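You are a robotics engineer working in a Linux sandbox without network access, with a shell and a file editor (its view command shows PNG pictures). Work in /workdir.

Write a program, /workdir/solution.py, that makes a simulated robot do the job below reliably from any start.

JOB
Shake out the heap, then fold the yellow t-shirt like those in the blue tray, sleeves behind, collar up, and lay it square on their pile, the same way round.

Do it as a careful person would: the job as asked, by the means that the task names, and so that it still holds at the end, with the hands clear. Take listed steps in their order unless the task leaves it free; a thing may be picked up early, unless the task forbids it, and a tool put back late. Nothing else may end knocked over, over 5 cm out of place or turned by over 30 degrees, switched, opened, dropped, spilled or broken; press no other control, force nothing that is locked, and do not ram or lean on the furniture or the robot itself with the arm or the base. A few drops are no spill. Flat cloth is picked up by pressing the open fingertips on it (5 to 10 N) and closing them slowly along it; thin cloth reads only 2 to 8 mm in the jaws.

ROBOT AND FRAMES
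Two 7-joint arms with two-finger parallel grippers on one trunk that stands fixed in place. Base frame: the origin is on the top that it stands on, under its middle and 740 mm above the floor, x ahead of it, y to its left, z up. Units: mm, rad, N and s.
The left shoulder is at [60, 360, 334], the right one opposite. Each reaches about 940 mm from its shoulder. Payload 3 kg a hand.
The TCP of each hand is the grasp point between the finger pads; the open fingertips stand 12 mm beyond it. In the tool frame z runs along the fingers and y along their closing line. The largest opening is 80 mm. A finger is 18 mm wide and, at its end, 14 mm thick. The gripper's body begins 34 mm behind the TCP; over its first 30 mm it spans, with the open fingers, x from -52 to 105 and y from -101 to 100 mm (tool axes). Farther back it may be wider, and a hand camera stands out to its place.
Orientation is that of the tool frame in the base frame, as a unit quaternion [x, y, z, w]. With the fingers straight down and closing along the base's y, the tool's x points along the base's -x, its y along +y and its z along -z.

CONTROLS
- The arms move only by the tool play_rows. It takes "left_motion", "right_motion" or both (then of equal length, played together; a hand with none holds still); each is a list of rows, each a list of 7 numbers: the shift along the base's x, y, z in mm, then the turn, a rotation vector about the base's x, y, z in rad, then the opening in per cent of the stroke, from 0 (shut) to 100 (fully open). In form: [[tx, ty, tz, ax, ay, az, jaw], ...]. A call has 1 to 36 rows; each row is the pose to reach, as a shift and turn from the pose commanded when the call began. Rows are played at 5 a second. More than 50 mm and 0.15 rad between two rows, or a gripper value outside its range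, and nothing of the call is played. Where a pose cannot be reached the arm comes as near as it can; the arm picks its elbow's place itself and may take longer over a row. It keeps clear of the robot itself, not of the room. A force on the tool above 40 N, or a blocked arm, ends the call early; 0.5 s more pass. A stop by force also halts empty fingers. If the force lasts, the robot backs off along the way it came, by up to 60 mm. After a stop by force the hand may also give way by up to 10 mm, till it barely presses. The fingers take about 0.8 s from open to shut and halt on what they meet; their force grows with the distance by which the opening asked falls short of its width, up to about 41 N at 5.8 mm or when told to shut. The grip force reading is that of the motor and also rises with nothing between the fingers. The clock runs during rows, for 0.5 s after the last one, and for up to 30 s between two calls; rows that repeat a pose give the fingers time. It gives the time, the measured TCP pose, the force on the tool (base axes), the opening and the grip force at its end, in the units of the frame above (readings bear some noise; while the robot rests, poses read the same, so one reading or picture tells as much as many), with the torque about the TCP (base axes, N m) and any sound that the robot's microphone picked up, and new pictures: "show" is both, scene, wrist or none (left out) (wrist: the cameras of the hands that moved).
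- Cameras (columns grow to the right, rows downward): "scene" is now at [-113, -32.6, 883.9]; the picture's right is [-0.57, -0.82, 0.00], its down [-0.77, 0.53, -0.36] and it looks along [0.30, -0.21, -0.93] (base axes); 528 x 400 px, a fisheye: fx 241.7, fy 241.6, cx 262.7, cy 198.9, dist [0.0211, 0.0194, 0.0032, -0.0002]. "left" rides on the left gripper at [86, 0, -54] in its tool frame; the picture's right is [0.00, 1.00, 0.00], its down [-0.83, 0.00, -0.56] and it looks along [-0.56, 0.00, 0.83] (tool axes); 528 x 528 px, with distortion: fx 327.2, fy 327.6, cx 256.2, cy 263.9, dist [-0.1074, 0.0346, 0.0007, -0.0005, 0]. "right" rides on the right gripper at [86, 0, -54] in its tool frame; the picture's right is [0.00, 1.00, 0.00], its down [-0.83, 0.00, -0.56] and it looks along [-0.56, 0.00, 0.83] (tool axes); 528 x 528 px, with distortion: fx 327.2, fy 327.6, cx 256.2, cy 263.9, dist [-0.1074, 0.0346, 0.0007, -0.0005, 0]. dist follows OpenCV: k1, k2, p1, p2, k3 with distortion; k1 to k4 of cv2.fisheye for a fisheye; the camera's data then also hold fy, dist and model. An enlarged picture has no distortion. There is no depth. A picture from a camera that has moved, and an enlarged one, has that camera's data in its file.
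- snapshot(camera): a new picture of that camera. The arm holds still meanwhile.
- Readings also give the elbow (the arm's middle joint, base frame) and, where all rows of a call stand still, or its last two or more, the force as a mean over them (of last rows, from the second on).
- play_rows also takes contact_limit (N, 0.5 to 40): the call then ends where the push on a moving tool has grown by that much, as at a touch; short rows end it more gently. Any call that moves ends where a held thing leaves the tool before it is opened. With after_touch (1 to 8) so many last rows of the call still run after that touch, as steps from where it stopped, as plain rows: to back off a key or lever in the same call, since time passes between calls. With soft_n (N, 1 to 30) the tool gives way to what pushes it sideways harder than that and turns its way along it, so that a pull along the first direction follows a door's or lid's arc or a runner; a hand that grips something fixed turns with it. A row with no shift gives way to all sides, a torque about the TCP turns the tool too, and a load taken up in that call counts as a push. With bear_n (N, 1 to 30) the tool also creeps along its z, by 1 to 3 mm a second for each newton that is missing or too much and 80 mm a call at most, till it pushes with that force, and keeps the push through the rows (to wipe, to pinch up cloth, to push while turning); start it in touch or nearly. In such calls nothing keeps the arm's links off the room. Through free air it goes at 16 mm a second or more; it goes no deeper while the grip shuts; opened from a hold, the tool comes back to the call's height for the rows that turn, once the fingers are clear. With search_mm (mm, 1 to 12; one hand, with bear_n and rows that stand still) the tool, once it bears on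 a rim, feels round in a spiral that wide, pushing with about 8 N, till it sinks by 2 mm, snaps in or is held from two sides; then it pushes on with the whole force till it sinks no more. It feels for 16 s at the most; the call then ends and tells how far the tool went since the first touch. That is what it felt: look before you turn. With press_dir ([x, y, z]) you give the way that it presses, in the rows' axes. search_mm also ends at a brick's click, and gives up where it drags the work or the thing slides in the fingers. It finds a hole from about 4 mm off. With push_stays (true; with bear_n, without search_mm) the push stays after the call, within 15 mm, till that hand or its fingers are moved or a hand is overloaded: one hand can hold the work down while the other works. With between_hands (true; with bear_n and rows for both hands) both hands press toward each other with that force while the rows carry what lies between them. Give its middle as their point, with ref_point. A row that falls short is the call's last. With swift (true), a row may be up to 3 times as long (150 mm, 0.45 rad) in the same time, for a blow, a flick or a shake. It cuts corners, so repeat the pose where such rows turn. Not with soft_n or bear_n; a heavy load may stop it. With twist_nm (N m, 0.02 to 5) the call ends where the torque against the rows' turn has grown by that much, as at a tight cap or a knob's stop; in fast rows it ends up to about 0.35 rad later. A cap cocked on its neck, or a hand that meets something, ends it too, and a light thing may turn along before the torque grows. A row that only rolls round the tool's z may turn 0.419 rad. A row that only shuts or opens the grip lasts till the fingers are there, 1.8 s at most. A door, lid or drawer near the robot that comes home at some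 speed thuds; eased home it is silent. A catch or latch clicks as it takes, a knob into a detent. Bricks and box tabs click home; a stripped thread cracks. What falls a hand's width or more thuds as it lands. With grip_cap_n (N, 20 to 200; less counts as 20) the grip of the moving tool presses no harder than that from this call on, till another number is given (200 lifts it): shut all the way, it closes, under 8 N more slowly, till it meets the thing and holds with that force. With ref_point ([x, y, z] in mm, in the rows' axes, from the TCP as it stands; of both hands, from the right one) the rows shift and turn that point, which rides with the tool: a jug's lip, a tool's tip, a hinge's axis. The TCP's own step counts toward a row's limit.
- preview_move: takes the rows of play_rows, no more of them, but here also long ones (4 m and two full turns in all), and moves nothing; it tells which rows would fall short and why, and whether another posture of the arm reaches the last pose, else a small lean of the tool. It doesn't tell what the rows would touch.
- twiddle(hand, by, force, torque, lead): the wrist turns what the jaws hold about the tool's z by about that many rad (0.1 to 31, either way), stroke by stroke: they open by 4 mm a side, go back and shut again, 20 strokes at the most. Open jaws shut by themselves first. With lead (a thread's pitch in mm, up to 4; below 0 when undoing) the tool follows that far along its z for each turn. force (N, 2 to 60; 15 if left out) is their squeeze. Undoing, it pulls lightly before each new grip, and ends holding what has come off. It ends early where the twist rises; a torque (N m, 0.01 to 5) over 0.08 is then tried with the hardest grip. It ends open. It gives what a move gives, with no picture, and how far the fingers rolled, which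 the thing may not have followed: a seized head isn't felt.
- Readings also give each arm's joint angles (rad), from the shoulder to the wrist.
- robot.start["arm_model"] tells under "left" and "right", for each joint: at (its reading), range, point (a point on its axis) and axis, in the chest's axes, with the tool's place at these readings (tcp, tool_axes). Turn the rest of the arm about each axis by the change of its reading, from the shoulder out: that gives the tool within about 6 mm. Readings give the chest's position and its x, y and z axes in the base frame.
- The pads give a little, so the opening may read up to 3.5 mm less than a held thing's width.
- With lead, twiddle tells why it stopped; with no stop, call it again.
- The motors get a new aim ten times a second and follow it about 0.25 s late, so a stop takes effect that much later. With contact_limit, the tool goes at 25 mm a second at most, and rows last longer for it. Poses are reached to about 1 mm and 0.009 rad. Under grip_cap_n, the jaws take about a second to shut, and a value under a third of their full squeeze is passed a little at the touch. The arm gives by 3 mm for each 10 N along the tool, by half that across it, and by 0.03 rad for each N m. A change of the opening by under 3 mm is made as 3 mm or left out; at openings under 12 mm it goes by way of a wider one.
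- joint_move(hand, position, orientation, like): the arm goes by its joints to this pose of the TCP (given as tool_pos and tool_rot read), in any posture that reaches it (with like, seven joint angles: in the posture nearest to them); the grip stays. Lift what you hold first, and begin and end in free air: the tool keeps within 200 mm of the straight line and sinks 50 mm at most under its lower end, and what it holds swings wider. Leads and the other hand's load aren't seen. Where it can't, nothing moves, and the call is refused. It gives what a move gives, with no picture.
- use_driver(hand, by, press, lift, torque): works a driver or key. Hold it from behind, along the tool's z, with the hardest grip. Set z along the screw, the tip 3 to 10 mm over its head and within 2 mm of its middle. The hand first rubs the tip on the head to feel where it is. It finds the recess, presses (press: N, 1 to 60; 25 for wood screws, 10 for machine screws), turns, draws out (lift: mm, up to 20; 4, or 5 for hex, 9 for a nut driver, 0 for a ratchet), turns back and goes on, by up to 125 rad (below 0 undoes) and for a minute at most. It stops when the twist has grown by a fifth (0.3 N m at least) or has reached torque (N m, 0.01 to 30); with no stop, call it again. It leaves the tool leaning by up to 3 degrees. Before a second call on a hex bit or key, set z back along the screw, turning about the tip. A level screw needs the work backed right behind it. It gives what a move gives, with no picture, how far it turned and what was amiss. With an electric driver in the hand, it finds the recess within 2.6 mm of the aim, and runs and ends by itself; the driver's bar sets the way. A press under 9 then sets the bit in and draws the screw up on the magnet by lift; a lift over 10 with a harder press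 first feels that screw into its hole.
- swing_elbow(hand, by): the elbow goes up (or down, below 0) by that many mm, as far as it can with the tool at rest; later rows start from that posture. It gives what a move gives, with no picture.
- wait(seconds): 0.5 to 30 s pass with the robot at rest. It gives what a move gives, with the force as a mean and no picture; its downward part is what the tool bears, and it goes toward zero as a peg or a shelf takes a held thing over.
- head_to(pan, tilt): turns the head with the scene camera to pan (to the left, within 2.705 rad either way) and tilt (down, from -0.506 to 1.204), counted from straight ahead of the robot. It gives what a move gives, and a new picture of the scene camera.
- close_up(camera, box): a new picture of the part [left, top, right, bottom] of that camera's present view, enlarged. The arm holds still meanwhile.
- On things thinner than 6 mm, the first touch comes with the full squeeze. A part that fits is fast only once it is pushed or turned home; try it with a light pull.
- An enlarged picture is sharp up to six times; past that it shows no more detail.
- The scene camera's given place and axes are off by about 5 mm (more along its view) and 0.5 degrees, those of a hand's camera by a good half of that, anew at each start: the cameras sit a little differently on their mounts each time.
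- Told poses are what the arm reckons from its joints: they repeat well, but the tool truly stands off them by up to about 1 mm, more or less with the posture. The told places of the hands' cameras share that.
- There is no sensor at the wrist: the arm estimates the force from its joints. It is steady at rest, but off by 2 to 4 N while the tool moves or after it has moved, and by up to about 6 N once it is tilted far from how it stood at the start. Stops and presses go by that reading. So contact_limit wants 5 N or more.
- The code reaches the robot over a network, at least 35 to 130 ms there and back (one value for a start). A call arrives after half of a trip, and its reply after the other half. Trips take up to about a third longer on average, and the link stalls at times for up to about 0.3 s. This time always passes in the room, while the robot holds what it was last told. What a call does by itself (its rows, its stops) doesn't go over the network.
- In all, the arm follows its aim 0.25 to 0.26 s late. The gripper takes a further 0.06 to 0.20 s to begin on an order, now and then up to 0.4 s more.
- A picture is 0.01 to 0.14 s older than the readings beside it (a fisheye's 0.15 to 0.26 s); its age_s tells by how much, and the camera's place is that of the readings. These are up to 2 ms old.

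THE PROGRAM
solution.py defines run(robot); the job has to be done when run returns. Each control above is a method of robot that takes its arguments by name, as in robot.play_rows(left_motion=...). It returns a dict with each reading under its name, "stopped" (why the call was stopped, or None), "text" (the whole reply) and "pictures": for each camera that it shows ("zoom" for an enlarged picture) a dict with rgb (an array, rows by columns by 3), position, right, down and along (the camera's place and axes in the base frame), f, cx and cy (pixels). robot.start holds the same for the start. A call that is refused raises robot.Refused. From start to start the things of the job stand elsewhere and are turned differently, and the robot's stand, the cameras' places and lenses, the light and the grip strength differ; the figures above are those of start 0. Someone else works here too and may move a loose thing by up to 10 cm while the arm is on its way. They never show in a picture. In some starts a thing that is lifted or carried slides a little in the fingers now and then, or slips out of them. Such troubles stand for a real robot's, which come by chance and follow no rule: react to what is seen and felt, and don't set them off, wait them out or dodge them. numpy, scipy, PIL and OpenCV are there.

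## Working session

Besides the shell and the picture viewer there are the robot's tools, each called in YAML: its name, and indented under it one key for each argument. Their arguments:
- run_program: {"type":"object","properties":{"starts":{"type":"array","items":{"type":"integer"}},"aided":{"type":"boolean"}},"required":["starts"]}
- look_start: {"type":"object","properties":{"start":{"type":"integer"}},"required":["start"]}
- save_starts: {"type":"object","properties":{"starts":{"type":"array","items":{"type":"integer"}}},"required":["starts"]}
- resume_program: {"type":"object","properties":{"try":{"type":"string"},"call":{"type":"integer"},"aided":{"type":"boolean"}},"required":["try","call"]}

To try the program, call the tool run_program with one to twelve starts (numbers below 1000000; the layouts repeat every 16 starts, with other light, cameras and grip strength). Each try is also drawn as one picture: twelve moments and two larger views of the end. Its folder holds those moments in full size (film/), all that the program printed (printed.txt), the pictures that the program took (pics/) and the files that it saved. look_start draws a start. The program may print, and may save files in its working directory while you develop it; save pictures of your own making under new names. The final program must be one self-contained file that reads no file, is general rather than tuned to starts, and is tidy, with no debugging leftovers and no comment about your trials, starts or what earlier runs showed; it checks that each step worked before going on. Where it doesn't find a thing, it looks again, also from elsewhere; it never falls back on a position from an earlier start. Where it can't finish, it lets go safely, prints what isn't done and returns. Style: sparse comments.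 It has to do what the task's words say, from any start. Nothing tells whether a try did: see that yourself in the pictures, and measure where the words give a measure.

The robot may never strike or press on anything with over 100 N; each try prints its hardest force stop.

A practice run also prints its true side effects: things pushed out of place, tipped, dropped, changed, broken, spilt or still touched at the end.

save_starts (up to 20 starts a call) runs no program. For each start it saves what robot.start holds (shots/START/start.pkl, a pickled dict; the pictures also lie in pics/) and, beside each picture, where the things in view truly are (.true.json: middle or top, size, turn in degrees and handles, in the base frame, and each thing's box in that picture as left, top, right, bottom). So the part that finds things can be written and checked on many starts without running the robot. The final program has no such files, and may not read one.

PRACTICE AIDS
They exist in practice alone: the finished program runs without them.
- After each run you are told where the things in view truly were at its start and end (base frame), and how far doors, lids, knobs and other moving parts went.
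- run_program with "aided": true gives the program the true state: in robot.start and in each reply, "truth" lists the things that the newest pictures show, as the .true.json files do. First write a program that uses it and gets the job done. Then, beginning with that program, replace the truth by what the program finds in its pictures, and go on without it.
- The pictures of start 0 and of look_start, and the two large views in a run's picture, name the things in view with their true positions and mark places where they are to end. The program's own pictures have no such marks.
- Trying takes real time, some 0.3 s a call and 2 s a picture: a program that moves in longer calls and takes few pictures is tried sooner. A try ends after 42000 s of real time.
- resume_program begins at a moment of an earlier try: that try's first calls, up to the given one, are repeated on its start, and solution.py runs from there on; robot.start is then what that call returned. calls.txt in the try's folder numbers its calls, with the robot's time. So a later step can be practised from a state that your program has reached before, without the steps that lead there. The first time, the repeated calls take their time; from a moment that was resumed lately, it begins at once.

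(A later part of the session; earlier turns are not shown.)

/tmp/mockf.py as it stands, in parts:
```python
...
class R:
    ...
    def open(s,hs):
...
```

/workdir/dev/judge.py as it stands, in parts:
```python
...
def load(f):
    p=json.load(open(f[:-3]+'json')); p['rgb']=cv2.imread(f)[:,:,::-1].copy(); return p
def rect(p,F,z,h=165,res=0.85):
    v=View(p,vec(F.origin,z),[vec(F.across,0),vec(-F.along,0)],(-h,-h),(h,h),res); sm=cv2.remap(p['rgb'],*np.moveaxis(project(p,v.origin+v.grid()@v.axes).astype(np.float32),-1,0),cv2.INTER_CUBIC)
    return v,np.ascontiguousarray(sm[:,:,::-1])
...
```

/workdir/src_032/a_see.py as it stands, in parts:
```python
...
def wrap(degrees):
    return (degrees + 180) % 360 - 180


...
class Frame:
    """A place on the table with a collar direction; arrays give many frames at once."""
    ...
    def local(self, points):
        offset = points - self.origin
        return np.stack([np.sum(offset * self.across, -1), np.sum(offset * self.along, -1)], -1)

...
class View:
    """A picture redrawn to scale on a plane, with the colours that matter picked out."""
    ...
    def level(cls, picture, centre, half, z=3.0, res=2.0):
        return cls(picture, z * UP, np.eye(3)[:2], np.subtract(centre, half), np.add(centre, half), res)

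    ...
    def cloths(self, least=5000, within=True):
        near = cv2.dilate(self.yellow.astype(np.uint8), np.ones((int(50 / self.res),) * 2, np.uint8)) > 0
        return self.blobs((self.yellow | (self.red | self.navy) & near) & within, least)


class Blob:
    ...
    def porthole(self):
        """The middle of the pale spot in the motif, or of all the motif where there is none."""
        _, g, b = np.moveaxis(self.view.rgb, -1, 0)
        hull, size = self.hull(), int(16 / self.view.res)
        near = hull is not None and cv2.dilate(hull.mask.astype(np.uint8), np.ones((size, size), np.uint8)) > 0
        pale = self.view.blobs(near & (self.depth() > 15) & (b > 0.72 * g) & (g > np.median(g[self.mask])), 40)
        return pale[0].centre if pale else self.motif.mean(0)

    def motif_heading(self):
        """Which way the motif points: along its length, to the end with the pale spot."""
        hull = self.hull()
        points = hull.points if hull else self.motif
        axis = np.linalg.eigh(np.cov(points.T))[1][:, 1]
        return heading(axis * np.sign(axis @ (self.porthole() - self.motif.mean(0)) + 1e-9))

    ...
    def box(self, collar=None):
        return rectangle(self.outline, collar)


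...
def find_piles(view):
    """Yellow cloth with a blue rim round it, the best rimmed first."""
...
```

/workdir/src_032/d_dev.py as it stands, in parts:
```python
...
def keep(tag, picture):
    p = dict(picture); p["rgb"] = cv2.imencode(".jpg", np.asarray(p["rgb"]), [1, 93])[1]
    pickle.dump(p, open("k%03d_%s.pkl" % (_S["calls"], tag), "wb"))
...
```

```bash
cd /workdir; cat dev/judge2.py; echo ------; cat dev/judge.py | head -60; ls runs | tail -20; ls runs/032_start206 runs/032_start206/pics | head -70; cat src/d_dev.py
```

```text
import sys; sys.path.insert(0,'/workdir/dev')
from judge import *
def parcel_pic(s):
    fs=[f for f in sorted(glob.glob('/workdir/runs/032_start%d/pics/*.png'%s)) if 'scene' not in f and 'zoom' not in f]
    for f in fs[::-1][:14]:
        p=load(f); pos=np.array(p['position']); al=np.array(p['along'])
        if abs(pos[2]-450)>9: continue
        c=pos[:2]-al[:2]*pos[2]/al[2]; v=View.level(dict(p,last_row=350),c,(330,330),12,1.0); piles=find_piles(View.level(p,c,(330,330),34,1.5))
        bs=[b for b in v.cloths(20000) if b.shows_motif and b.whole and all(np.linalg.norm(b.centre-q.centre)>90 for q in piles)]
        if bs: return p,bs[0],f
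if __name__=='__main__':
    rows=[]
    for s in map(int,sys.argv[1:]):
        m,neck,pile=T[s]; pile=pile or (835,428,43); F=Frame(pile[:2],(42 if s==207 else pile[2])+90)
        fs=[f for f in sorted(glob.glob('/workdir/runs/032_start%d/pics/*.png'%s)) if 'scene' not in f and 'zoom' not in f]
        ims=[rect(load(f),F,52,150,0.78)[1] for f in fs[-2:]]
        r=parcel_pic(s)
        if r: G,size=r[1].box(r[1].motif_heading()); ims.append(rect(r[0],G,12,150,0.78)[1]); print(s,r[2][-14:],size.round())
        else: ims.append(0*ims[0])
        for o in ims:
            for u in range(-120,121,10): x=int((u+150)/.78); o[:8+8*(u%50==0),x]=(255,255,255); o[-8-8*(u%50==0):,x]=(255,255,255)
        cv2.putText(ims[0],str(s),(4,40),0,.7,(255,255,255),2); rows.append(np.vstack(ims))
    cv2.imwrite('/workdir/view/m.png',np.hstack(rows))
------
import sys,glob,json,numpy as np,cv2
exec(open('/workdir/src/a_see.py').read())
# start: (shirt middle, neck, top pile shirt x,y,yaw at the end)
T={200:((419,-423),(504,-337),(421,-423,-41)),201:((839,413),(760,505),None),202:((513,537),(401,530),(507,541,93)),203:((392,-443),(477,-366),(394,-452,-44)),
204:((349,-481),(419,-386),(352,-484,-43)),205:((528,529),(406,548),(520,534,89)),206:((422,638),(310,643),(421,647,94)),207:((530,112),(444,197),(525,111,57)),
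208:((552,156),(473,237),(550,164,47)),209:((473,-523),(569,-445),(481,-511,-43)),210:((748,443),(655,524),(747,456,47)),211:((405,-458),(486,-369),(405,-445,-44))}
def load(f):
    p=json.load(open(f[:-3]+'json')); p['rgb']=cv2.imread(f)[:,:,::-1].copy(); return p
def rect(p,F,z,h=165,res=0.85):
    v=View(p,vec(F.origin,z),[vec(F.across,0),vec(-F.along,0)],(-h,-h),(h,h),res); sm=cv2.remap(p['rgb'],*np.moveaxis(project(p,v.origin+v.grid()@v.axes).astype(np.float32),-1,0),cv2.INTER_CUBIC)
    return v,np.ascontiguousarray(sm[:,:,::-1])
if __name__=='__main__':
    ims=[]
    for s,(m,neck,pile) in T.items():
        pile=pile or (835,428,43); F=Frame(pile[:2],pile[2]+90)
        fs=[f for f in sorted(glob.glob('/workdir/runs/032_start%d/pics/*.png'%s)) if 'scene' not in f and 'zoom' not in f]
        p=load(fs[-2]); v,o=rect(p,F,58); px=lambda u,w:(int((u+165)/.85),int((165-w)/.85))
        for d,c in ((0,(0,255,0)),(25,(0,0,255))):
            for a in np.linspace(-1,1,25):
                for q in ((a*(94.5+d),114.5+d),(a*(94.5+d),-114.5-d),(94.5+d,a*(114.5+d)),(-94.5-d,a*(114.5+d))): cv2.circle(o,px(*q),1,c,-1)
        cv2.putText(o,str(s),(4,20),0,.7,(255,255,255),2); ims.append(o)
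        print(s,'middle',F.local(np.array(m,float)).round(),'neck',F.local(np.array(neck,float)).round(),'heading',round(wrap(heading(np.subtract(neck,m))-F.angle)))
    cv2.imwrite('/workdir/view/m.png',np.vstack([np.hstack(ims[i:i+4]) for i in (0,4,8)]))
031_start144
031_start148
031_start150
031_start152
031_start154
031_start159
031_start162
031_start99
032_start200
032_start201
032_start202
032_start203
032_start204
032_start205
032_start206
032_start207
032_start208
032_start209
032_start210
032_start211
runs/032_start206:
calls.txt
film
film.png
pics
printed.txt
solution.py

runs/032_start206/pics:
000_left.json
000_left.png
000_right.json
000_right.png
000_scene.json
000_scene.png
002_scene.json
002_scene.png
004_left.json
004_left.png
006_left.json
006_left.png
009_scene.json
009_scene.png
011_left.json
011_left.png
018_right.json
018_right.png
021_right.json
021_right.png
027_left.json
027_left.png
029_left.json
029_left.png
035_right.json
035_right.png
038_right.json
038_right.png
044_left.json
044_left.png
046_left.json
046_left.png
057_left.json
057_left.png
058_right.json
058_right.png
062_left.json
062_left.png
071_zoom.json
071_zoom.png
082_left.json
082_left.png
083_right.json
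083_right.png
086_right.json
086_right.png
096_zoom.json
096_zoom.png
104_left.json
104_left.png
105_right.json
105_right.png
107_right.json
107_right.png
123_right.json
123_right.png
137_right.json
137_right.png
153_left.json
153_left.png
156_right.json


# ---- development harness ----
import os, time, traceback, pickle
_LOG = open("log.txt", "w"); _T0 = time.time(); _S = {"n": 0, "truth": None, "clock": 0, "calls": 0, "setbacks": 0}
class _Quit(Exception): pass
def note(*a): print("[%d %.0fs]" % (_S["calls"], _S["clock"]), *a, file=_LOG, flush=True)
def _brief(t): return " ".join("%s=%s" % (k[:4], str(np.array(t[k]).astype(int).tolist()).replace(" ", "")) for k in ("centre", "corners", "own_corners", "neck", "top_z") if k in t)
def _save(tag, im):
    _S["n"] += 1; cv2.imwrite("d%02d_%s.png" % (_S["n"], tag), im)
def draw(tag, blob, fit=None, marks=(), upright=False):
    if blob is None: return
    v = blob.view
    if not upright:
        c = (blob.outline.min(0) + blob.outline.max(0)) / 2; h = max(np.ptp(blob.outline, axis=0).max() / 2 + 30, 170)
        v = View.level(v.picture, c, (h, h), v.origin[2], h / 200)
    o = np.clip(v.rgb, 0, 255).astype(np.uint8)[:, :, ::-1].copy(); o[~v.seen] //= 2
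    px = lambda q: tuple(((q - v.low) / v.res).astype(int).tolist())
    for q in blob.outline[::3]: cv2.circle(o, px(q), 0, (255, 255, 255), -1)
    if fit is not None:
        for q, m in zip(fit.frame.world(SHIRT[:, :1], SHIRT[:, 1:]), 1.0 * (fit.shortfalls < 13)): cv2.circle(o, px(q), 1, (0, int(255 * m), int(255 * (1 - m))), -1)
    for q in marks: cv2.circle(o, px(q), 3, (255, 0, 255), -1)
    _save(tag, np.ascontiguousarray(o[::-1] if upright else np.rot90(o)[:, ::-1]))
    t = _S["truth"] or {}
    note("draw", _S["n"], tag, _brief(t))
def peek(job, tag, camera=None, point=None, half=300):
    a = job.arms
    if camera: _save(tag, a.picture(camera)["rgb"][:, :, ::-1]); return
    if point is None:
        hs = [h for h in HANDS if a.aim[h][6] == 0] or HANDS
        point = np.mean([a.place(h) for h in hs], 0); point[2] = max(point[2] - 120, 0)
    _save(tag, a.enlarged(job.scene, point, half)["rgb"][:, :, ::-1])
    t = _S["truth"] or {}
    note("peek", _S["n"], tag, _brief(t), _S.get("pile"))
def profile(blob, frame):
    q = frame.local(blob.outline)
    note("profile", [(int(b[:, 0].min()), int(b[:, 0].max())) for b in (q[np.abs(q[:, 1] - v) < 12] for v in (-40, -100, -170, -240, -310, -390)) if len(b)], "v", int(q[:, 1].min()), int(q[:, 1].max()))
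def keep(tag, picture):
    p = dict(picture); p["rgb"] = cv2.imencode(".jpg", np.asarray(p["rgb"]), [1, 93])[1]
    pickle.dump(p, open("k%03d_%s.pkl" % (_S["calls"], tag), "wb"))
def _top():
    p = [q for q in _S.get("pile") or [] if q[2] > 28]
    return Frame(p[0][:2], p[0][3] + 90) if p else None
def truth_pile(frame):
    t = _top(); return t and ("err", t.local(frame.origin).round(), round(wrap(frame.angle - t.angle), 1))
def truth_final():
    t, s = _top(), _S["truth"]
    return t and s and ("TRUE centre %s corners %s neck %s top %s piles %s" % (t.local(np.array(s["centre"][:2])).round(), t.local(np.array(s["corners"])[:, :2]).astype(int).tolist(), t.local(np.array(s["neck"][:2])).round(), s["top_z"], _S["pile"]))
def rejected_hook(job):
    _S["rejects"] = _S.get("rejects", 0) + 1
    if _S["rejects"] > LIMITS["rejects"]: raise _Quit()
def final_hook(job):
    _S["finals"] = _S.get("finals", 0) + 1
    if _S["finals"] > LIMITS.get("finals", 9): raise _Quit()
def setback_hook(job):
    _S["setbacks"] += 1
    if job.scene is not None: peek(job, "setback", half=400)
    if _S["setbacks"] > LIMITS["setbacks"]: raise _Quit()
def _elbow(h, r):
    e = (np.array(r[h + "_elbow"][:2]) - SHOULDER[h]) * [1, SIDE[h]]
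    return "(%d,%d)" % ((e[1] - e[0]) / 2**.5, e[1])
class _Proxy:
    def __init__(s, robot): s.r = robot; s.start = robot.start; s.Refused = robot.Refused; s.see(robot.start)
    def see(s, r):
        for t in r.get("truth") or []:
            if t["name"] == "yellow t-shirt": _S["truth"] = t
        _S["pile"] = [(*map(int, t["centre"]), int(t["yaw"])) for t in r.get("truth") or [] if "yaw" in t and t["name"] != "yellow t-shirt"] or _S.get("pile")
        _S["clock"] = r.get("clock", _S["clock"])
    def __getattr__(s, name):
        def f(**k):
            if _S["clock"] > LIMITS["clock"] or time.time() - _T0 > LIMITS["real"]: raise _Quit()
            try: r = getattr(s.r, name)(**k)
            except s.Refused as e: note("REFUSED", name, e); raise
            _S["calls"] += 1; s.see(r)
            extra = [l for l in r.get("text", "").split("\n") if l and not l.startswith(("left_", "right_", "clock", "chest", "head pan", "left joints", "right joints", "pictures", "truth", "stops so far", "taken", "stopped in")) and "times; it has" not in l]
            extra = [l for l in extra if not l.startswith(("played", "every row")) and "hardest press" not in l]
            if extra or r.get("stopped"): note("  TEXT", name, r.get("stopped"), " | ".join(extra)[:400])
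            if name in ("play_rows", "joint_move", "swing_elbow"):
                note("  mv %.0f" % (time.time() - _T0), *["%s %s F%s g%.1f q%s e%s" % (h[0], np.round(r[h + "_tool_pos"]).astype(int).tolist(), np.round(r[h + "_ft_force"]).astype(int).tolist(), r[h + "_finger_gap"], np.round(r[h + "_joint angles"], 1).tolist(), _elbow(h, r)) for h in HANDS if h + "_motion" in k or k.get("hand") == h])
            return r
        return f
_run = run
def run(robot):
    try: start = int(os.getcwd().split("start")[-1].split("_")[0])
    except ValueError: start = -1
    number = int(os.path.basename(os.getcwd())[:3]) if os.path.basename(os.getcwd())[:3].isdigit() else 0
    v = VARIANTS.get("run%d" % number, VARIANTS.get(start, {})); P.update(v); note("start", start, v, time.strftime("%H:%M:%S"))
    try: globals().get("dev_main", _run)(_Proxy(robot)); note("END")
    except _Quit: note("QUIT"); print("quit")
    except Exception: note(traceback.format_exc()); print("EXC")
```

```bash
cd /workdir; cat > /tmp/p206.py <<'E'
import sys; sys.path.insert(0,'/workdir/dev')
from judge import *
s=int(sys.argv[1])
fs=[f for f in sorted(glob.glob('/workdir/runs/032_start%d/pics/*.png'%s)) if 'scene' not in f and 'zoom' not in f]
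ims=[]
for f in fs:
    p=load(f); pos=np.array(p['position']); al=np.array(p['along'])
    if abs(pos[2]-450)>9 and abs(pos[2]-620)>12: continue
    c=pos[:2]-al[:2]*pos[2]/al[2]; v=View.level(dict(p,last_row=350),c,(450,450),6,2.0); piles=find_piles(View.level(p,c,(450,450),34,1.5))
    bs=[b for b in v.cloths(20000) if all(np.linalg.norm(b.centre-q.centre)>90 for q in piles)]
    if not bs: continue
    G,size=bs[0].box(); o=rect(p,G,6,270,1.2)[1]; cv2.putText(o,f[-13:-4],(4,20),0,.6,(255,255,255),2); ims.append(o)
ims=ims[-4:]
cv2.imwrite('/workdir/view/m.png',np.vstack([np.hstack(ims[:2]),np.hstack(ims[2:])]))
E
python3 /tmp/p206.py 206
```

```text
(no output)
```

View /workdir/view/m.png

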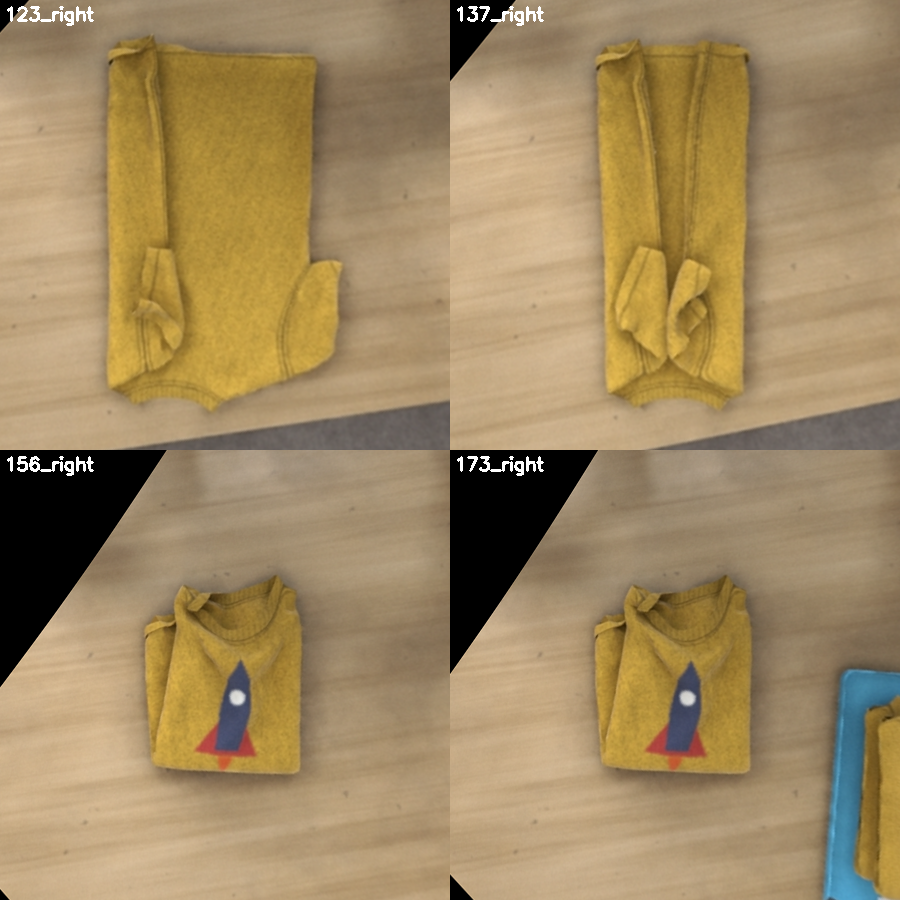

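```bash
cd /workdir; sed -n '136,156p' runs/032_start206/calls.txt | cut -c1-260; ls runs/032_start206/film; cat runs/032_start206/printed.txt
```

```text
136 208.1 s play_rows
137 209.0 s play_rows
138 214.5 s play_rows
139 216.5 s play_rows
140 218.5 s play_rows
141 218.6 s snapshot
142 220.2 s play_rows
143 221.9 s joint_move
144 221.9 s snapshot
145 223.9 s preview_move
146 225.6 s play_rows
147 226.6 s joint_move
148 226.7 s preview_move
149 228.1 s play_rows
150 230.2 s play_rows
151 231.9 s play_rows
152 233.8 s play_rows
153 237.0 s play_rows
154 240.5 s play_rows
155 242.8 s play_rows
156 244.7 s play_rows
00_0s.png
01_11s.png
02_37s.png
03_56s.png
04_72s.png
05_97s.png
06_117s.png
07_146s.png
08_175s.png
09_206s.png
10_254s.png
11_272s.png
```

```bash
cd /workdir; cat > /tmp/allparcels.py <<'E'
import sys,pickle,os; sys.path.insert(0,'/workdir/dev')
from judge import *
out=[]
for d in sorted(glob.glob('/workdir/runs/0[23]*_start*')):
    n=int(os.path.basename(d)[:3])
    if n<27 or n==31: continue
    fs=[f for f in sorted(glob.glob(d+'/pics/*.png')) if 'scene' not in f and 'zoom' not in f]
    last=None
    for f in fs:
        j=json.load(open(f[:-3]+'json')); pos=np.array(j['position']); al=np.array(j['along'])
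        if abs(pos[2]-450)>9: continue
        p=load(f)
        c=pos[:2]-al[:2]*pos[2]/al[2]; v=View.level(dict(p,last_row=350),c,(400,400),12,2.0); piles=find_piles(View.level(p,c,(400,400),34,2))
        bs=[b for b in v.cloths(20000) if b.shows_motif and b.whole and b.area<60000 and all(np.linalg.norm(b.centre-q.centre)>90 for q in piles)]
        if bs: out.append((os.path.basename(d),f,bs[0].centre))
pickle.dump(out,open('/workdir/dev/parcels.pkl','wb')); print(len(out))
E
python3 /tmp/allparcels.py
```

```text
150
```

```bash
cd /workdir; cat > /tmp/gal.py <<'E'
import sys,pickle,os; sys.path.insert(0,'/workdir/dev')
from judge import *
L=pickle.load(open('/workdir/dev/parcels.pkl','rb')); keep=[]
for k,(d,f,c) in enumerate(L):
    if k and L[k-1][0]==d and np.linalg.norm(L[k-1][2]-c)<14: continue
    keep.append((d,f,c))
print(len(keep)); pickle.dump(keep,open('/workdir/dev/parcels_u.pkl','wb'))
ims=[]
for k,(d,f,c) in enumerate(keep):
    p=load(f); v=View.level(dict(p,last_row=350),c,(200,200),12,2.0); b=min(v.cloths(20000),key=lambda b:np.linalg.norm(b.centre-c))
    G,size=b.box(b.motif_heading()); o=rect(p,G,12,135,1.35)[1]
    sk=wrap(b.motif_heading()-G.angle); ph=G.local(b.porthole())
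    cv2.putText(o,'%d %s_%s'%(k,d[1:3],d[9:]),(2,11),0,.4,(255,255,255),1)
    cv2.putText(o,'%dx%d f%.2f s%d p%d'%(*size,b.area/size.prod(),round(sk),round(ph[0])),(2,196),0,.42,(255,255,255),1); ims.append(o)
for n in range(0,len(ims),30):
    part=ims[n:n+30]; part+=[0*ims[0]]*(-len(part)%6)
    cv2.imwrite('/workdir/view/g%d.png'%(n//30),np.vstack([np.hstack(part[i:i+6]) for i in range(0,len(part),6)]))
E
python3 /tmp/gal.py
```

```text
100
```

View /workdir/view/g0.png

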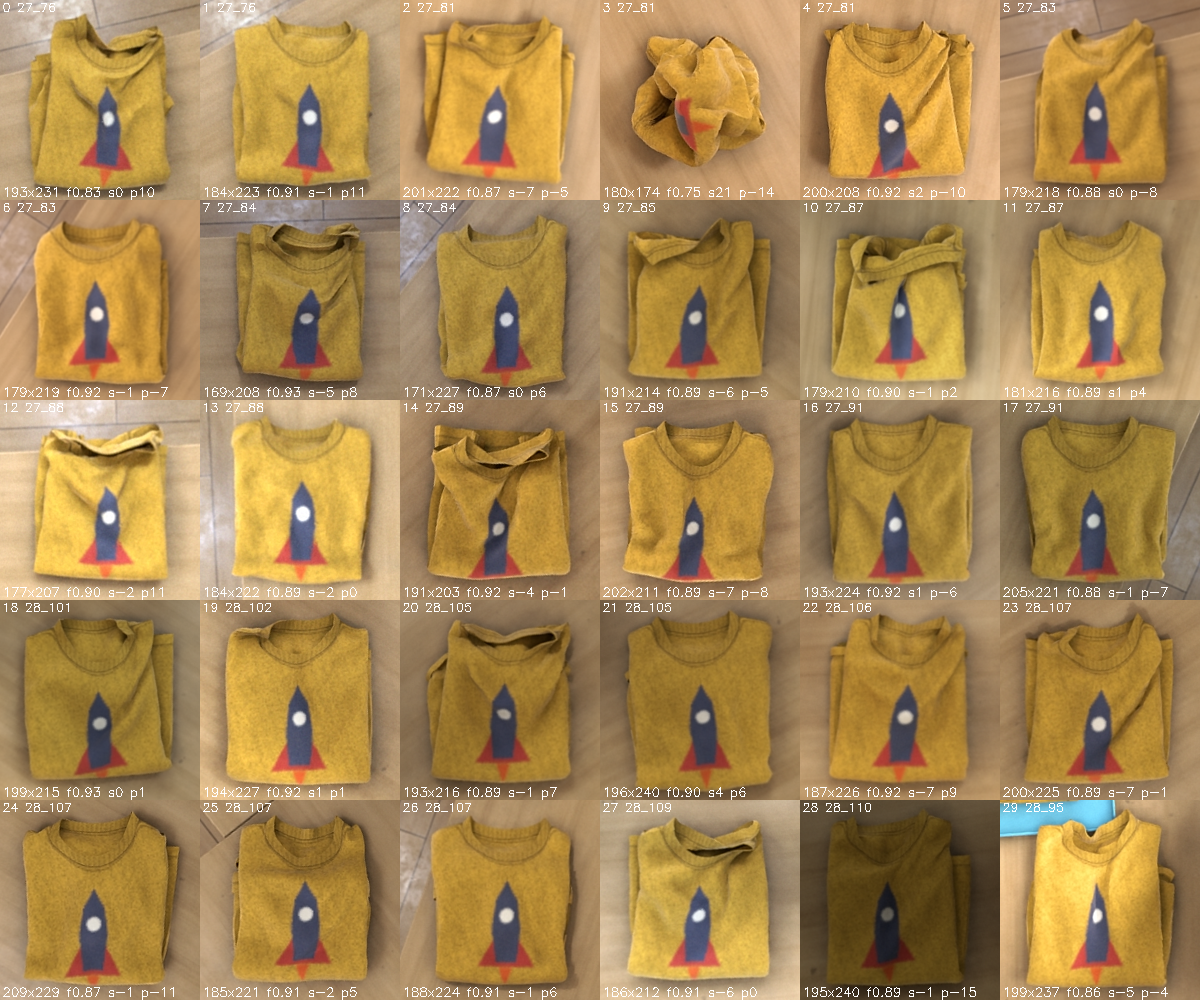

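View /workdir/view/g1.png

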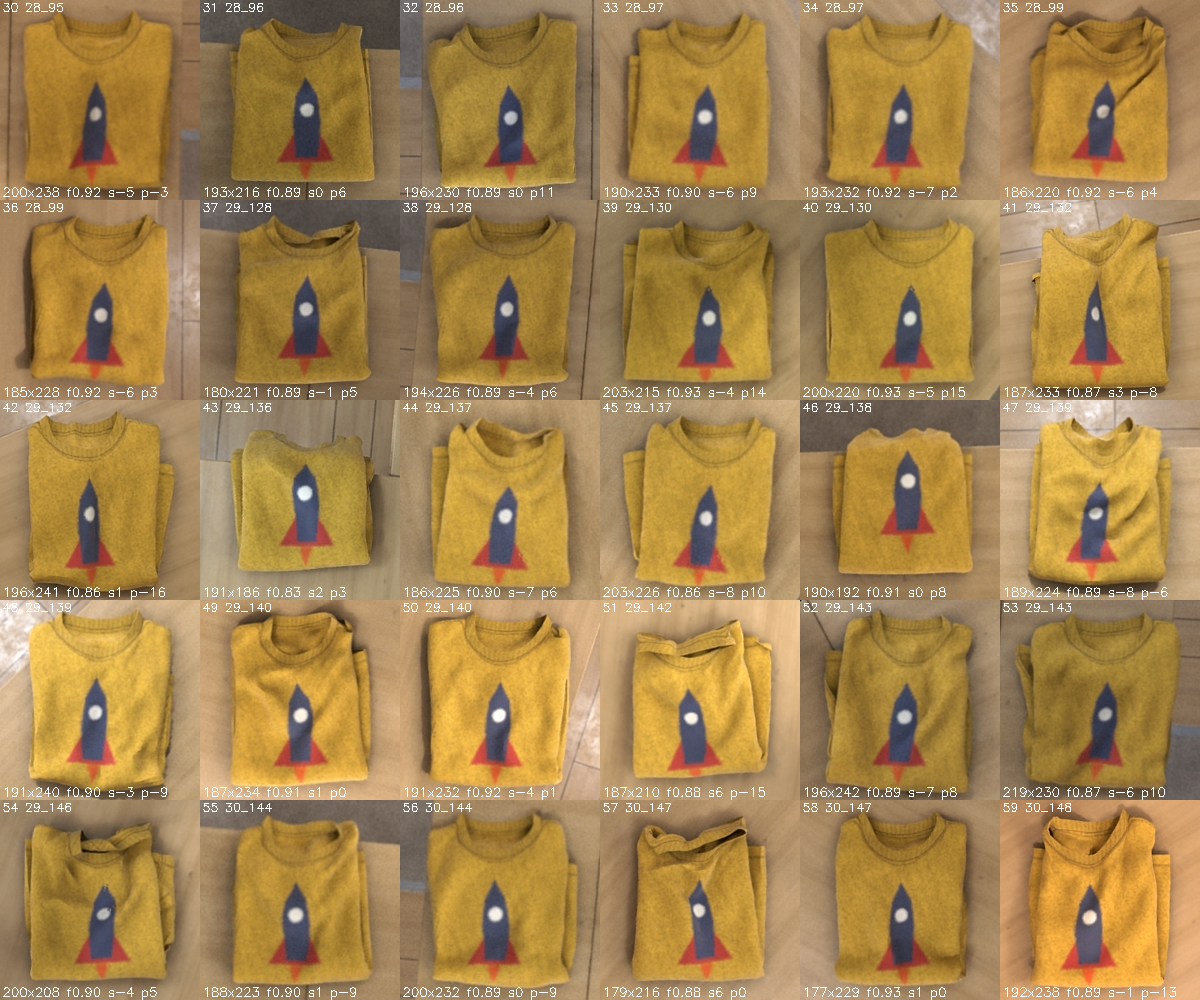

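View /workdir/view/g2.png

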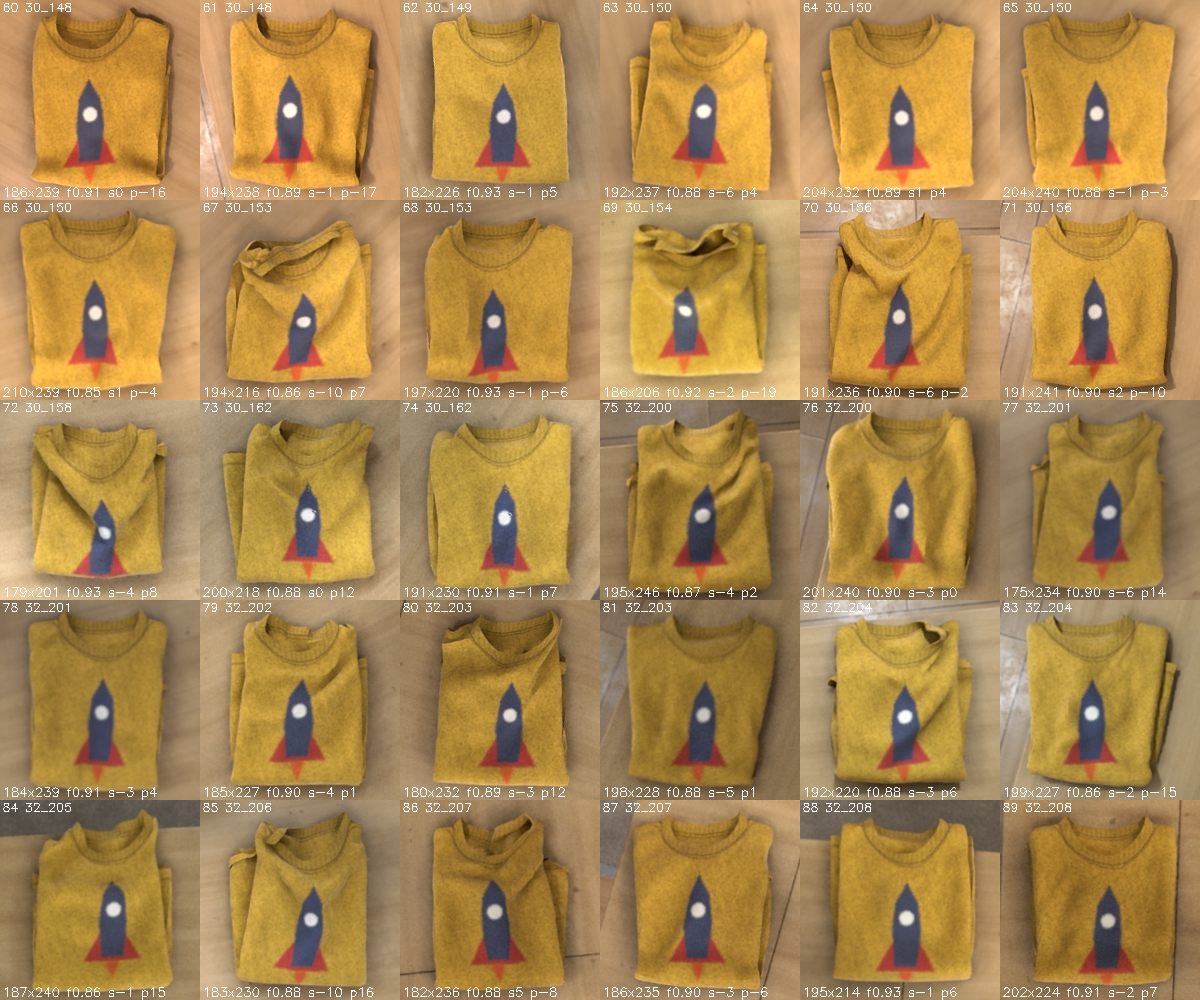

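View /workdir/view/g3.png

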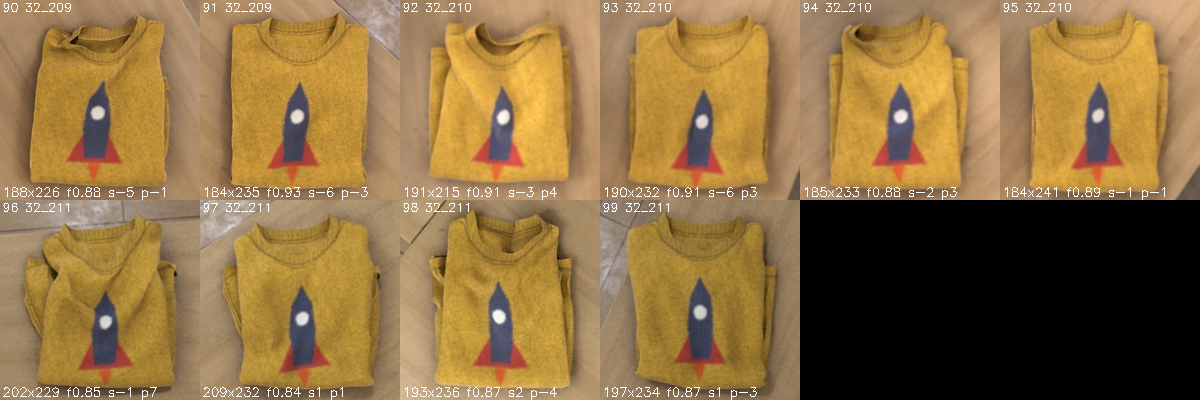

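```bash
cd /workdir; cat > /tmp/strips.py <<'E'
import sys,pickle,os; sys.path.insert(0,'/workdir/dev')
from judge import *
rows=[];ims=[]
for d in sorted(glob.glob('/workdir/runs/0[23]*_start*')):
    n=int(os.path.basename(d)[:3])
    if n<28 or n==31: continue
    fs=[f for f in sorted(glob.glob(d+'/pics/*.png')) if 'scene' not in f and 'zoom' not in f]
    for f in fs:
        j=json.load(open(f[:-3]+'json')); pos=np.array(j['position']); al=np.array(j['along'])
        if abs(pos[2]-620)>12: continue
        p=load(f)
        c=pos[:2]-al[:2]*pos[2]/al[2]; v=View.level(dict(p,last_row=350),c,(500,500),6,2.0)
        for b in v.cloths(55000):
            G,size=b.box()
            if b.whole and not b.shows_motif and abs(size[0]-190)<28 and abs(size[1]-434)<30:
                q=G.local(b.outline)
                def w(q,v):
                    z=q[np.abs(q[:,1]-v)<8]; return np.ptp(z[:,0]) if len(z) else 0
                if w(q,size[1]/2-10)>w(q,-size[1]/2+10): G=Frame(G.origin,G.angle+180); q=-q
                prof=[w(q,size[1]/2+v) for v in (-45,-100,-170,-240,-310,-370,-410)]
                rows.append(prof); print(os.path.basename(d),f[-13:-4],np.round(prof).astype(int),size.round())
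                o=rect(p,G,6,240,1.6)[1][:,75:225].copy(); cv2.putText(o,os.path.basename(d)[9:],(2,12),0,.45,(255,255,255),1); ims.append(o)
print(np.mean(rows,0).round(),np.std(rows,0).round())
ims=ims[-32:]; ims+=[0*ims[0]]*(-len(ims)%8)
cv2.imwrite('/workdir/view/m.png',np.vstack([np.hstack(ims[i:i+8]) for i in range(0,len(ims),8)]))
E
python3 /tmp/strips.py | tail -34
```

```text
029_start139 /136_left [178 177 173 179 183 185 184] [185. 444.]
029_start140 /179_left [177 176 177 182 183 183 184] [186. 435.]
029_start142 144_right [170 174 171 174 178 174 172] [178. 438.]
029_start143 /261_left [179 184 187 194 187 186 179] [194. 436.]
029_start146 /265_left [186 190 180 176 193 180 181] [193. 437.]
030_start144 /157_left [180 180 179 181 180 181 171] [184. 437.]
030_start147 248_right [162 164 168 173 172 170 166] [174. 436.]
030_start148 /171_left [158 162 166 174 179 184 183] [184. 444.]
030_start149 /103_left [182 181 178 181 178 172 164] [183. 432.]
030_start150 /216_left [169 172 174 178 184 188 194] [195. 442.]
030_start150 /401_left [177 174 173 180 183 188 191] [191. 438.]
030_start152 /214_left [170 169 171 171 171 170 171] [183. 432.]
030_start153 /148_left [166 172 175 178 182 178 168] [185. 435.]
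030_start154 131_right [183 185 178 181 183 181 175] [188. 440.]
030_start154 /308_left [170 176 174 182 184 186 184] [190. 433.]
030_start156 /145_left [176 182 181 184 187 190 182] [190. 448.]
030_start158 243_right [157 165 167 172 173 175 175] [176. 439.]
030_start159 /191_left [180 181 180 185 188 188 187] [192. 440.]
030_start162 /223_left [174 178 177 181 185 187 187] [188. 440.]
032_start200 /305_left [175 176 178 184 186 187 187] [189. 436.]
032_start201 /139_left [157 162 162 169 170 169 175] [175. 438.]
032_start202 123_right [163 171 176 180 183 182 180] [183. 439.]
032_start203 /094_left [166 174 167 171 170 166 156] [174. 438.]
032_start204 /188_left [168 163 168 166 172 179 163] [180. 425.]
032_start205 /100_left [166 168 175 180 184 185 186] [188. 430.]
032_start206 137_right [162 163 166 171 175 179 180] [181. 439.]
032_start207 /382_left [163 168 168 170 169 162 159] [172. 438.]
032_start208 /205_left [177 177 179 183 189 193 190] [193. 453.]
032_start209 128_right [158 171 179 182 180 180 179] [182. 442.]
032_start210 /140_left [169 173 172 174 179 180 181] [182. 441.]
032_start210 /384_left [160 161 163 168 174 182 184] [187. 441.]
032_start211 /122_left [172 172 171 175 173 181 180] [188. 427.]
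032_start211 /256_left [164 166 170 179 178 177 179] [184. 432.]
[172. 175. 176. 179. 181. 181. 179.] [8. 7. 6. 6. 7. 8. 9.]
```

View /workdir/view/m.png

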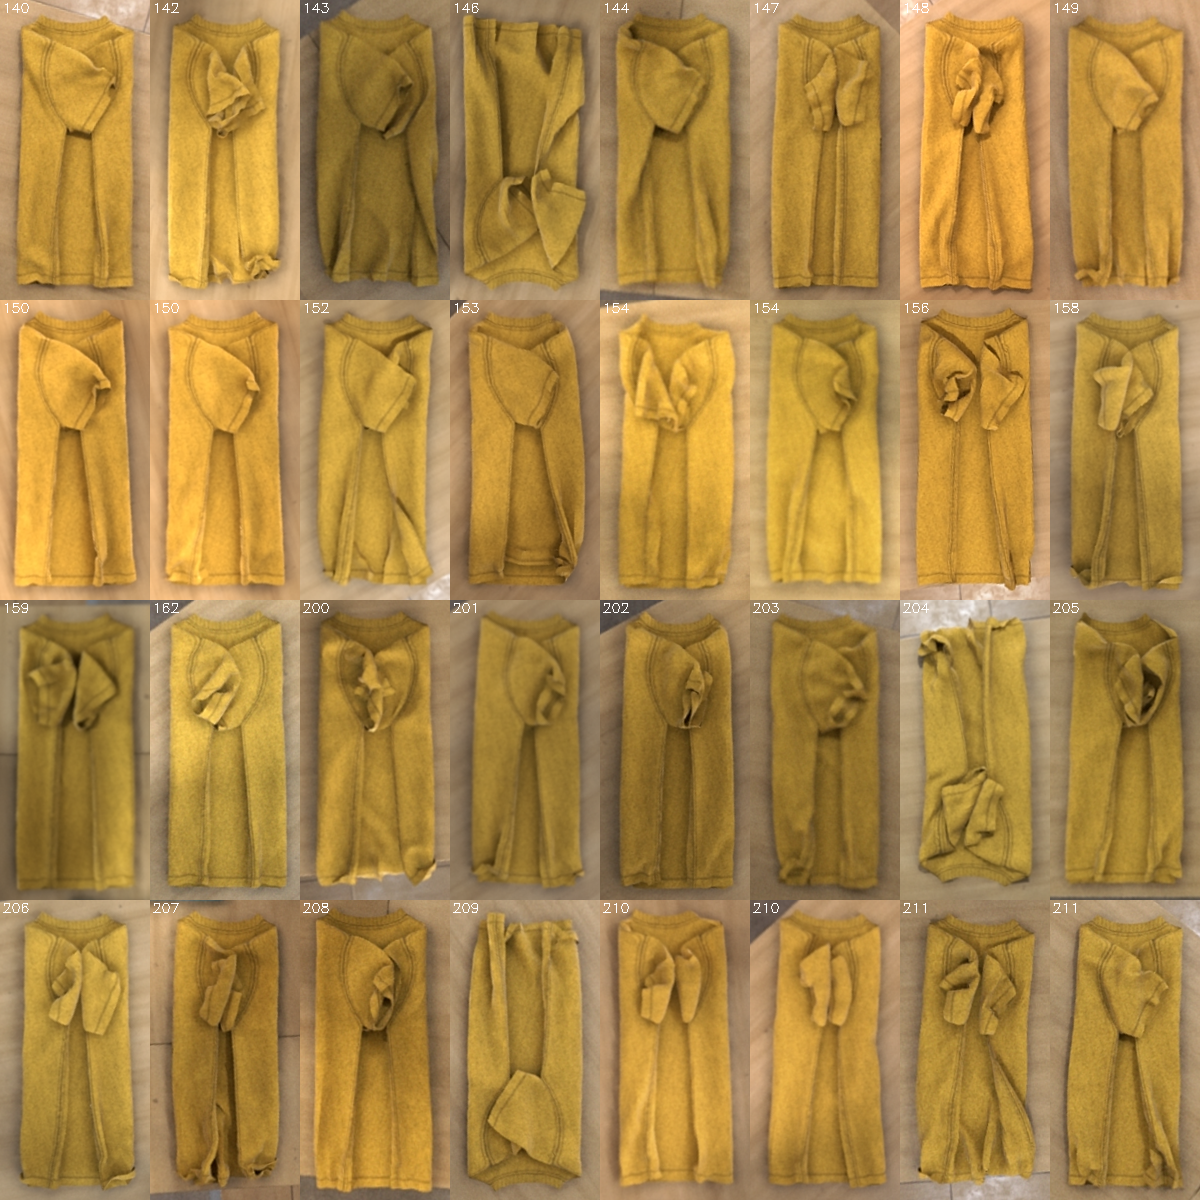

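```bash
cd /workdir; cat > /tmp/p207b.py <<'E'
import sys; sys.path.insert(0,'/workdir/dev')
from judge import *
d=sys.argv[1]
fs=[f for f in sorted(glob.glob('/workdir/runs/%s/pics/*.png'%d)) if 'scene' not in f and 'zoom' not in f]
ims=[]
for f in fs:
    p=load(f); pos=np.array(p['position'])
    if abs(pos[2]-620)>12: continue
    o=rect(dict(p,last_row=380),Frame((430,50),0),3,480,3.2)[1]; cv2.putText(o,f[-13:-4],(4,16),0,.5,(255,255,255),1); ims.append(o)
ims+=[0*ims[0]]*(-len(ims)%4)
cv2.imwrite('/workdir/view/m.png',np.vstack([np.hstack(ims[i:i+4]) for i in range(0,len(ims),4)]))
E
python3 /tmp/p207b.py 032_start207; cat dev/t14.py | head -60
```

```text
from ld import *
import time
S.note=lambda *a:None
ED={0:[(-46,506),(44,416)],1:[(46,538),(-44,609)],2:[(-46,402),(43,765)],3:[(46,545),(-44,513)],4:[(44,525),(-46,507)],5:[(-45,515),(44,757)],6:[(-46,522),(43,756)],7:[(0,718),(89,663)],8:[(44,542),(-45,507)],9:[(-45,470),(44,803)],10:[(-1,718),(89,461)],11:[(45,534),(-45,508)],12:[(44,542),(-46,503)],13:[(-1,714),(89,454)],14:[(0,702),(90,552)],15:[(-46,458),(43,378)]}
SZ=np.array([228.,288])
def table(L):
    T=S.Frame(TRAY[L][:2],TRAY[L][2]+90.); t=S.Table.__new__(S.Table); t.tray=T; t.tray_size=SZ; t.annex=None; t.far_edge=(S.direction(ED[L][0][0]),ED[L][0][1])
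    tw=S.left_of(t.far_edge[0]); tw=tw*np.sign(tw@(T.origin-S.POST)); t.seam=S.Frame(T.origin-S.SEAM*tw,S.heading(tw)); return t,T
def plot(t,T,docks,c,s,name,extra=()):
    s1=s[None]
    fin=[S.cross_fold_cost(t,s1,k)[0]+docks.stacking_cost(S.parcel_from(s1,k))[0] for k in S.SLIDES]; k=S.SLIDES[int(np.argmin(fin))]; P=S.parcel_from(s1,k); cs=docks.costs_for(P)[:,0]; d=np.argmin(cs); D=docks.frames[d]
    t0=time.time(); pk=S.parking_places(t,docks,P[0]); t0=time.time()-t0
    print(name,'cost %d'%c,s.origin.round(),int(S.wrap(s.angle)),'side %d cross %d slide %d dock %d (%d) at'%(S.side_fold_cost(t,s1)[0],S.cross_fold_cost(t,s1,k)[0],k,cs[d],docks.costs[d]),D.origin.round(),int(S.wrap(D.angle)),'park %d'%pk[0][0],pk[0][1].origin.round(),int(S.wrap(pk[0][1].angle)),'%.1f'%t0)
    im=np.zeros((215,250,3),np.uint8); px=lambda q:(int(125-q[1]/5.5),int(195-q[0]/5.5))
    g=np.stack(np.meshgrid((125-np.arange(250))*5.5,(195-np.arange(215))*5.5)[::-1],-1); im[t.inside(g)>0]=(60,80,100); im[t.from_robot(g)<0]=(120,120,120)
    def box(F,w,l,c):
        cv2.polylines(im,[np.array([px(F.world(u*w/2,v*l/2)) for u,v in((1,1),(1,-1),(-1,-1),(-1,1))])],True,c); cv2.line(im,px(F.origin),px(F.world(0,l/2)),c)
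    box(T,228,288,(255,150,0)); box(D,228,288,(255,255,0)); box(P[0],190,225,(255,255,255))
    if pk[0][0]<cs[d]: box(pk[0][1],190,225,(255,0,255))
    for f in extra: box(f,228,288,(0,0,255))
    cv2.polylines(im,[np.array([px(s.world(u,v)) for u,v in S.SHIRT])],True,(0,200,255))
    cv2.putText(im,'%s %d'%(name,c),(3,12),0,.45,(0,255,0),1); return im
if __name__=='__main__':
    ims=[]
    for L in [int(a) for a in sys.argv[1:]] or (1,3,4,8,11,12,2,5,6,9,7,10,13,14,0,15):
        t,T=table(L); t0=time.time()
        c0=[int(S.folding_places(t,135,-70,w)[0][0][0]) for w in (1,-1)]; t1=time.time(); aside=[]
        if min(c0)>S.CRAMPED:
            t.open_annex(); t.annex=(t.annex[0],267 if L==15 else t.annex[1]); aside=S.way_aside(t,T,SZ); home=T; T=aside[-1]; t.tray=T; aside=[home,aside[0]]
        t2=time.time(); docks=S.Docks(t,T,SZ); t3=time.time()
        print('L',L,'nostack',c0,'times %.1f %.1f'%(t1-t0,t3-t2),[f.origin.round() for f in aside+[T]])
        for way in (1,-1):
            t0=time.time(); pl,depth=S.folding_places(t,135,-70,way,docks); c,f,side=pl[0]; t0=time.time()-t0
            ims.append(plot(t,T,docks,c,S.Frame(f.world(0,70),f.angle),'L%d w%d'%(L,way),aside))
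        print('   t %.1f'%t0)
    sheet([cv2.resize(i,None,fx=1.6,fy=1.6) for i in ims],4) if sys.argv[1:] else sheet(ims,8)
```

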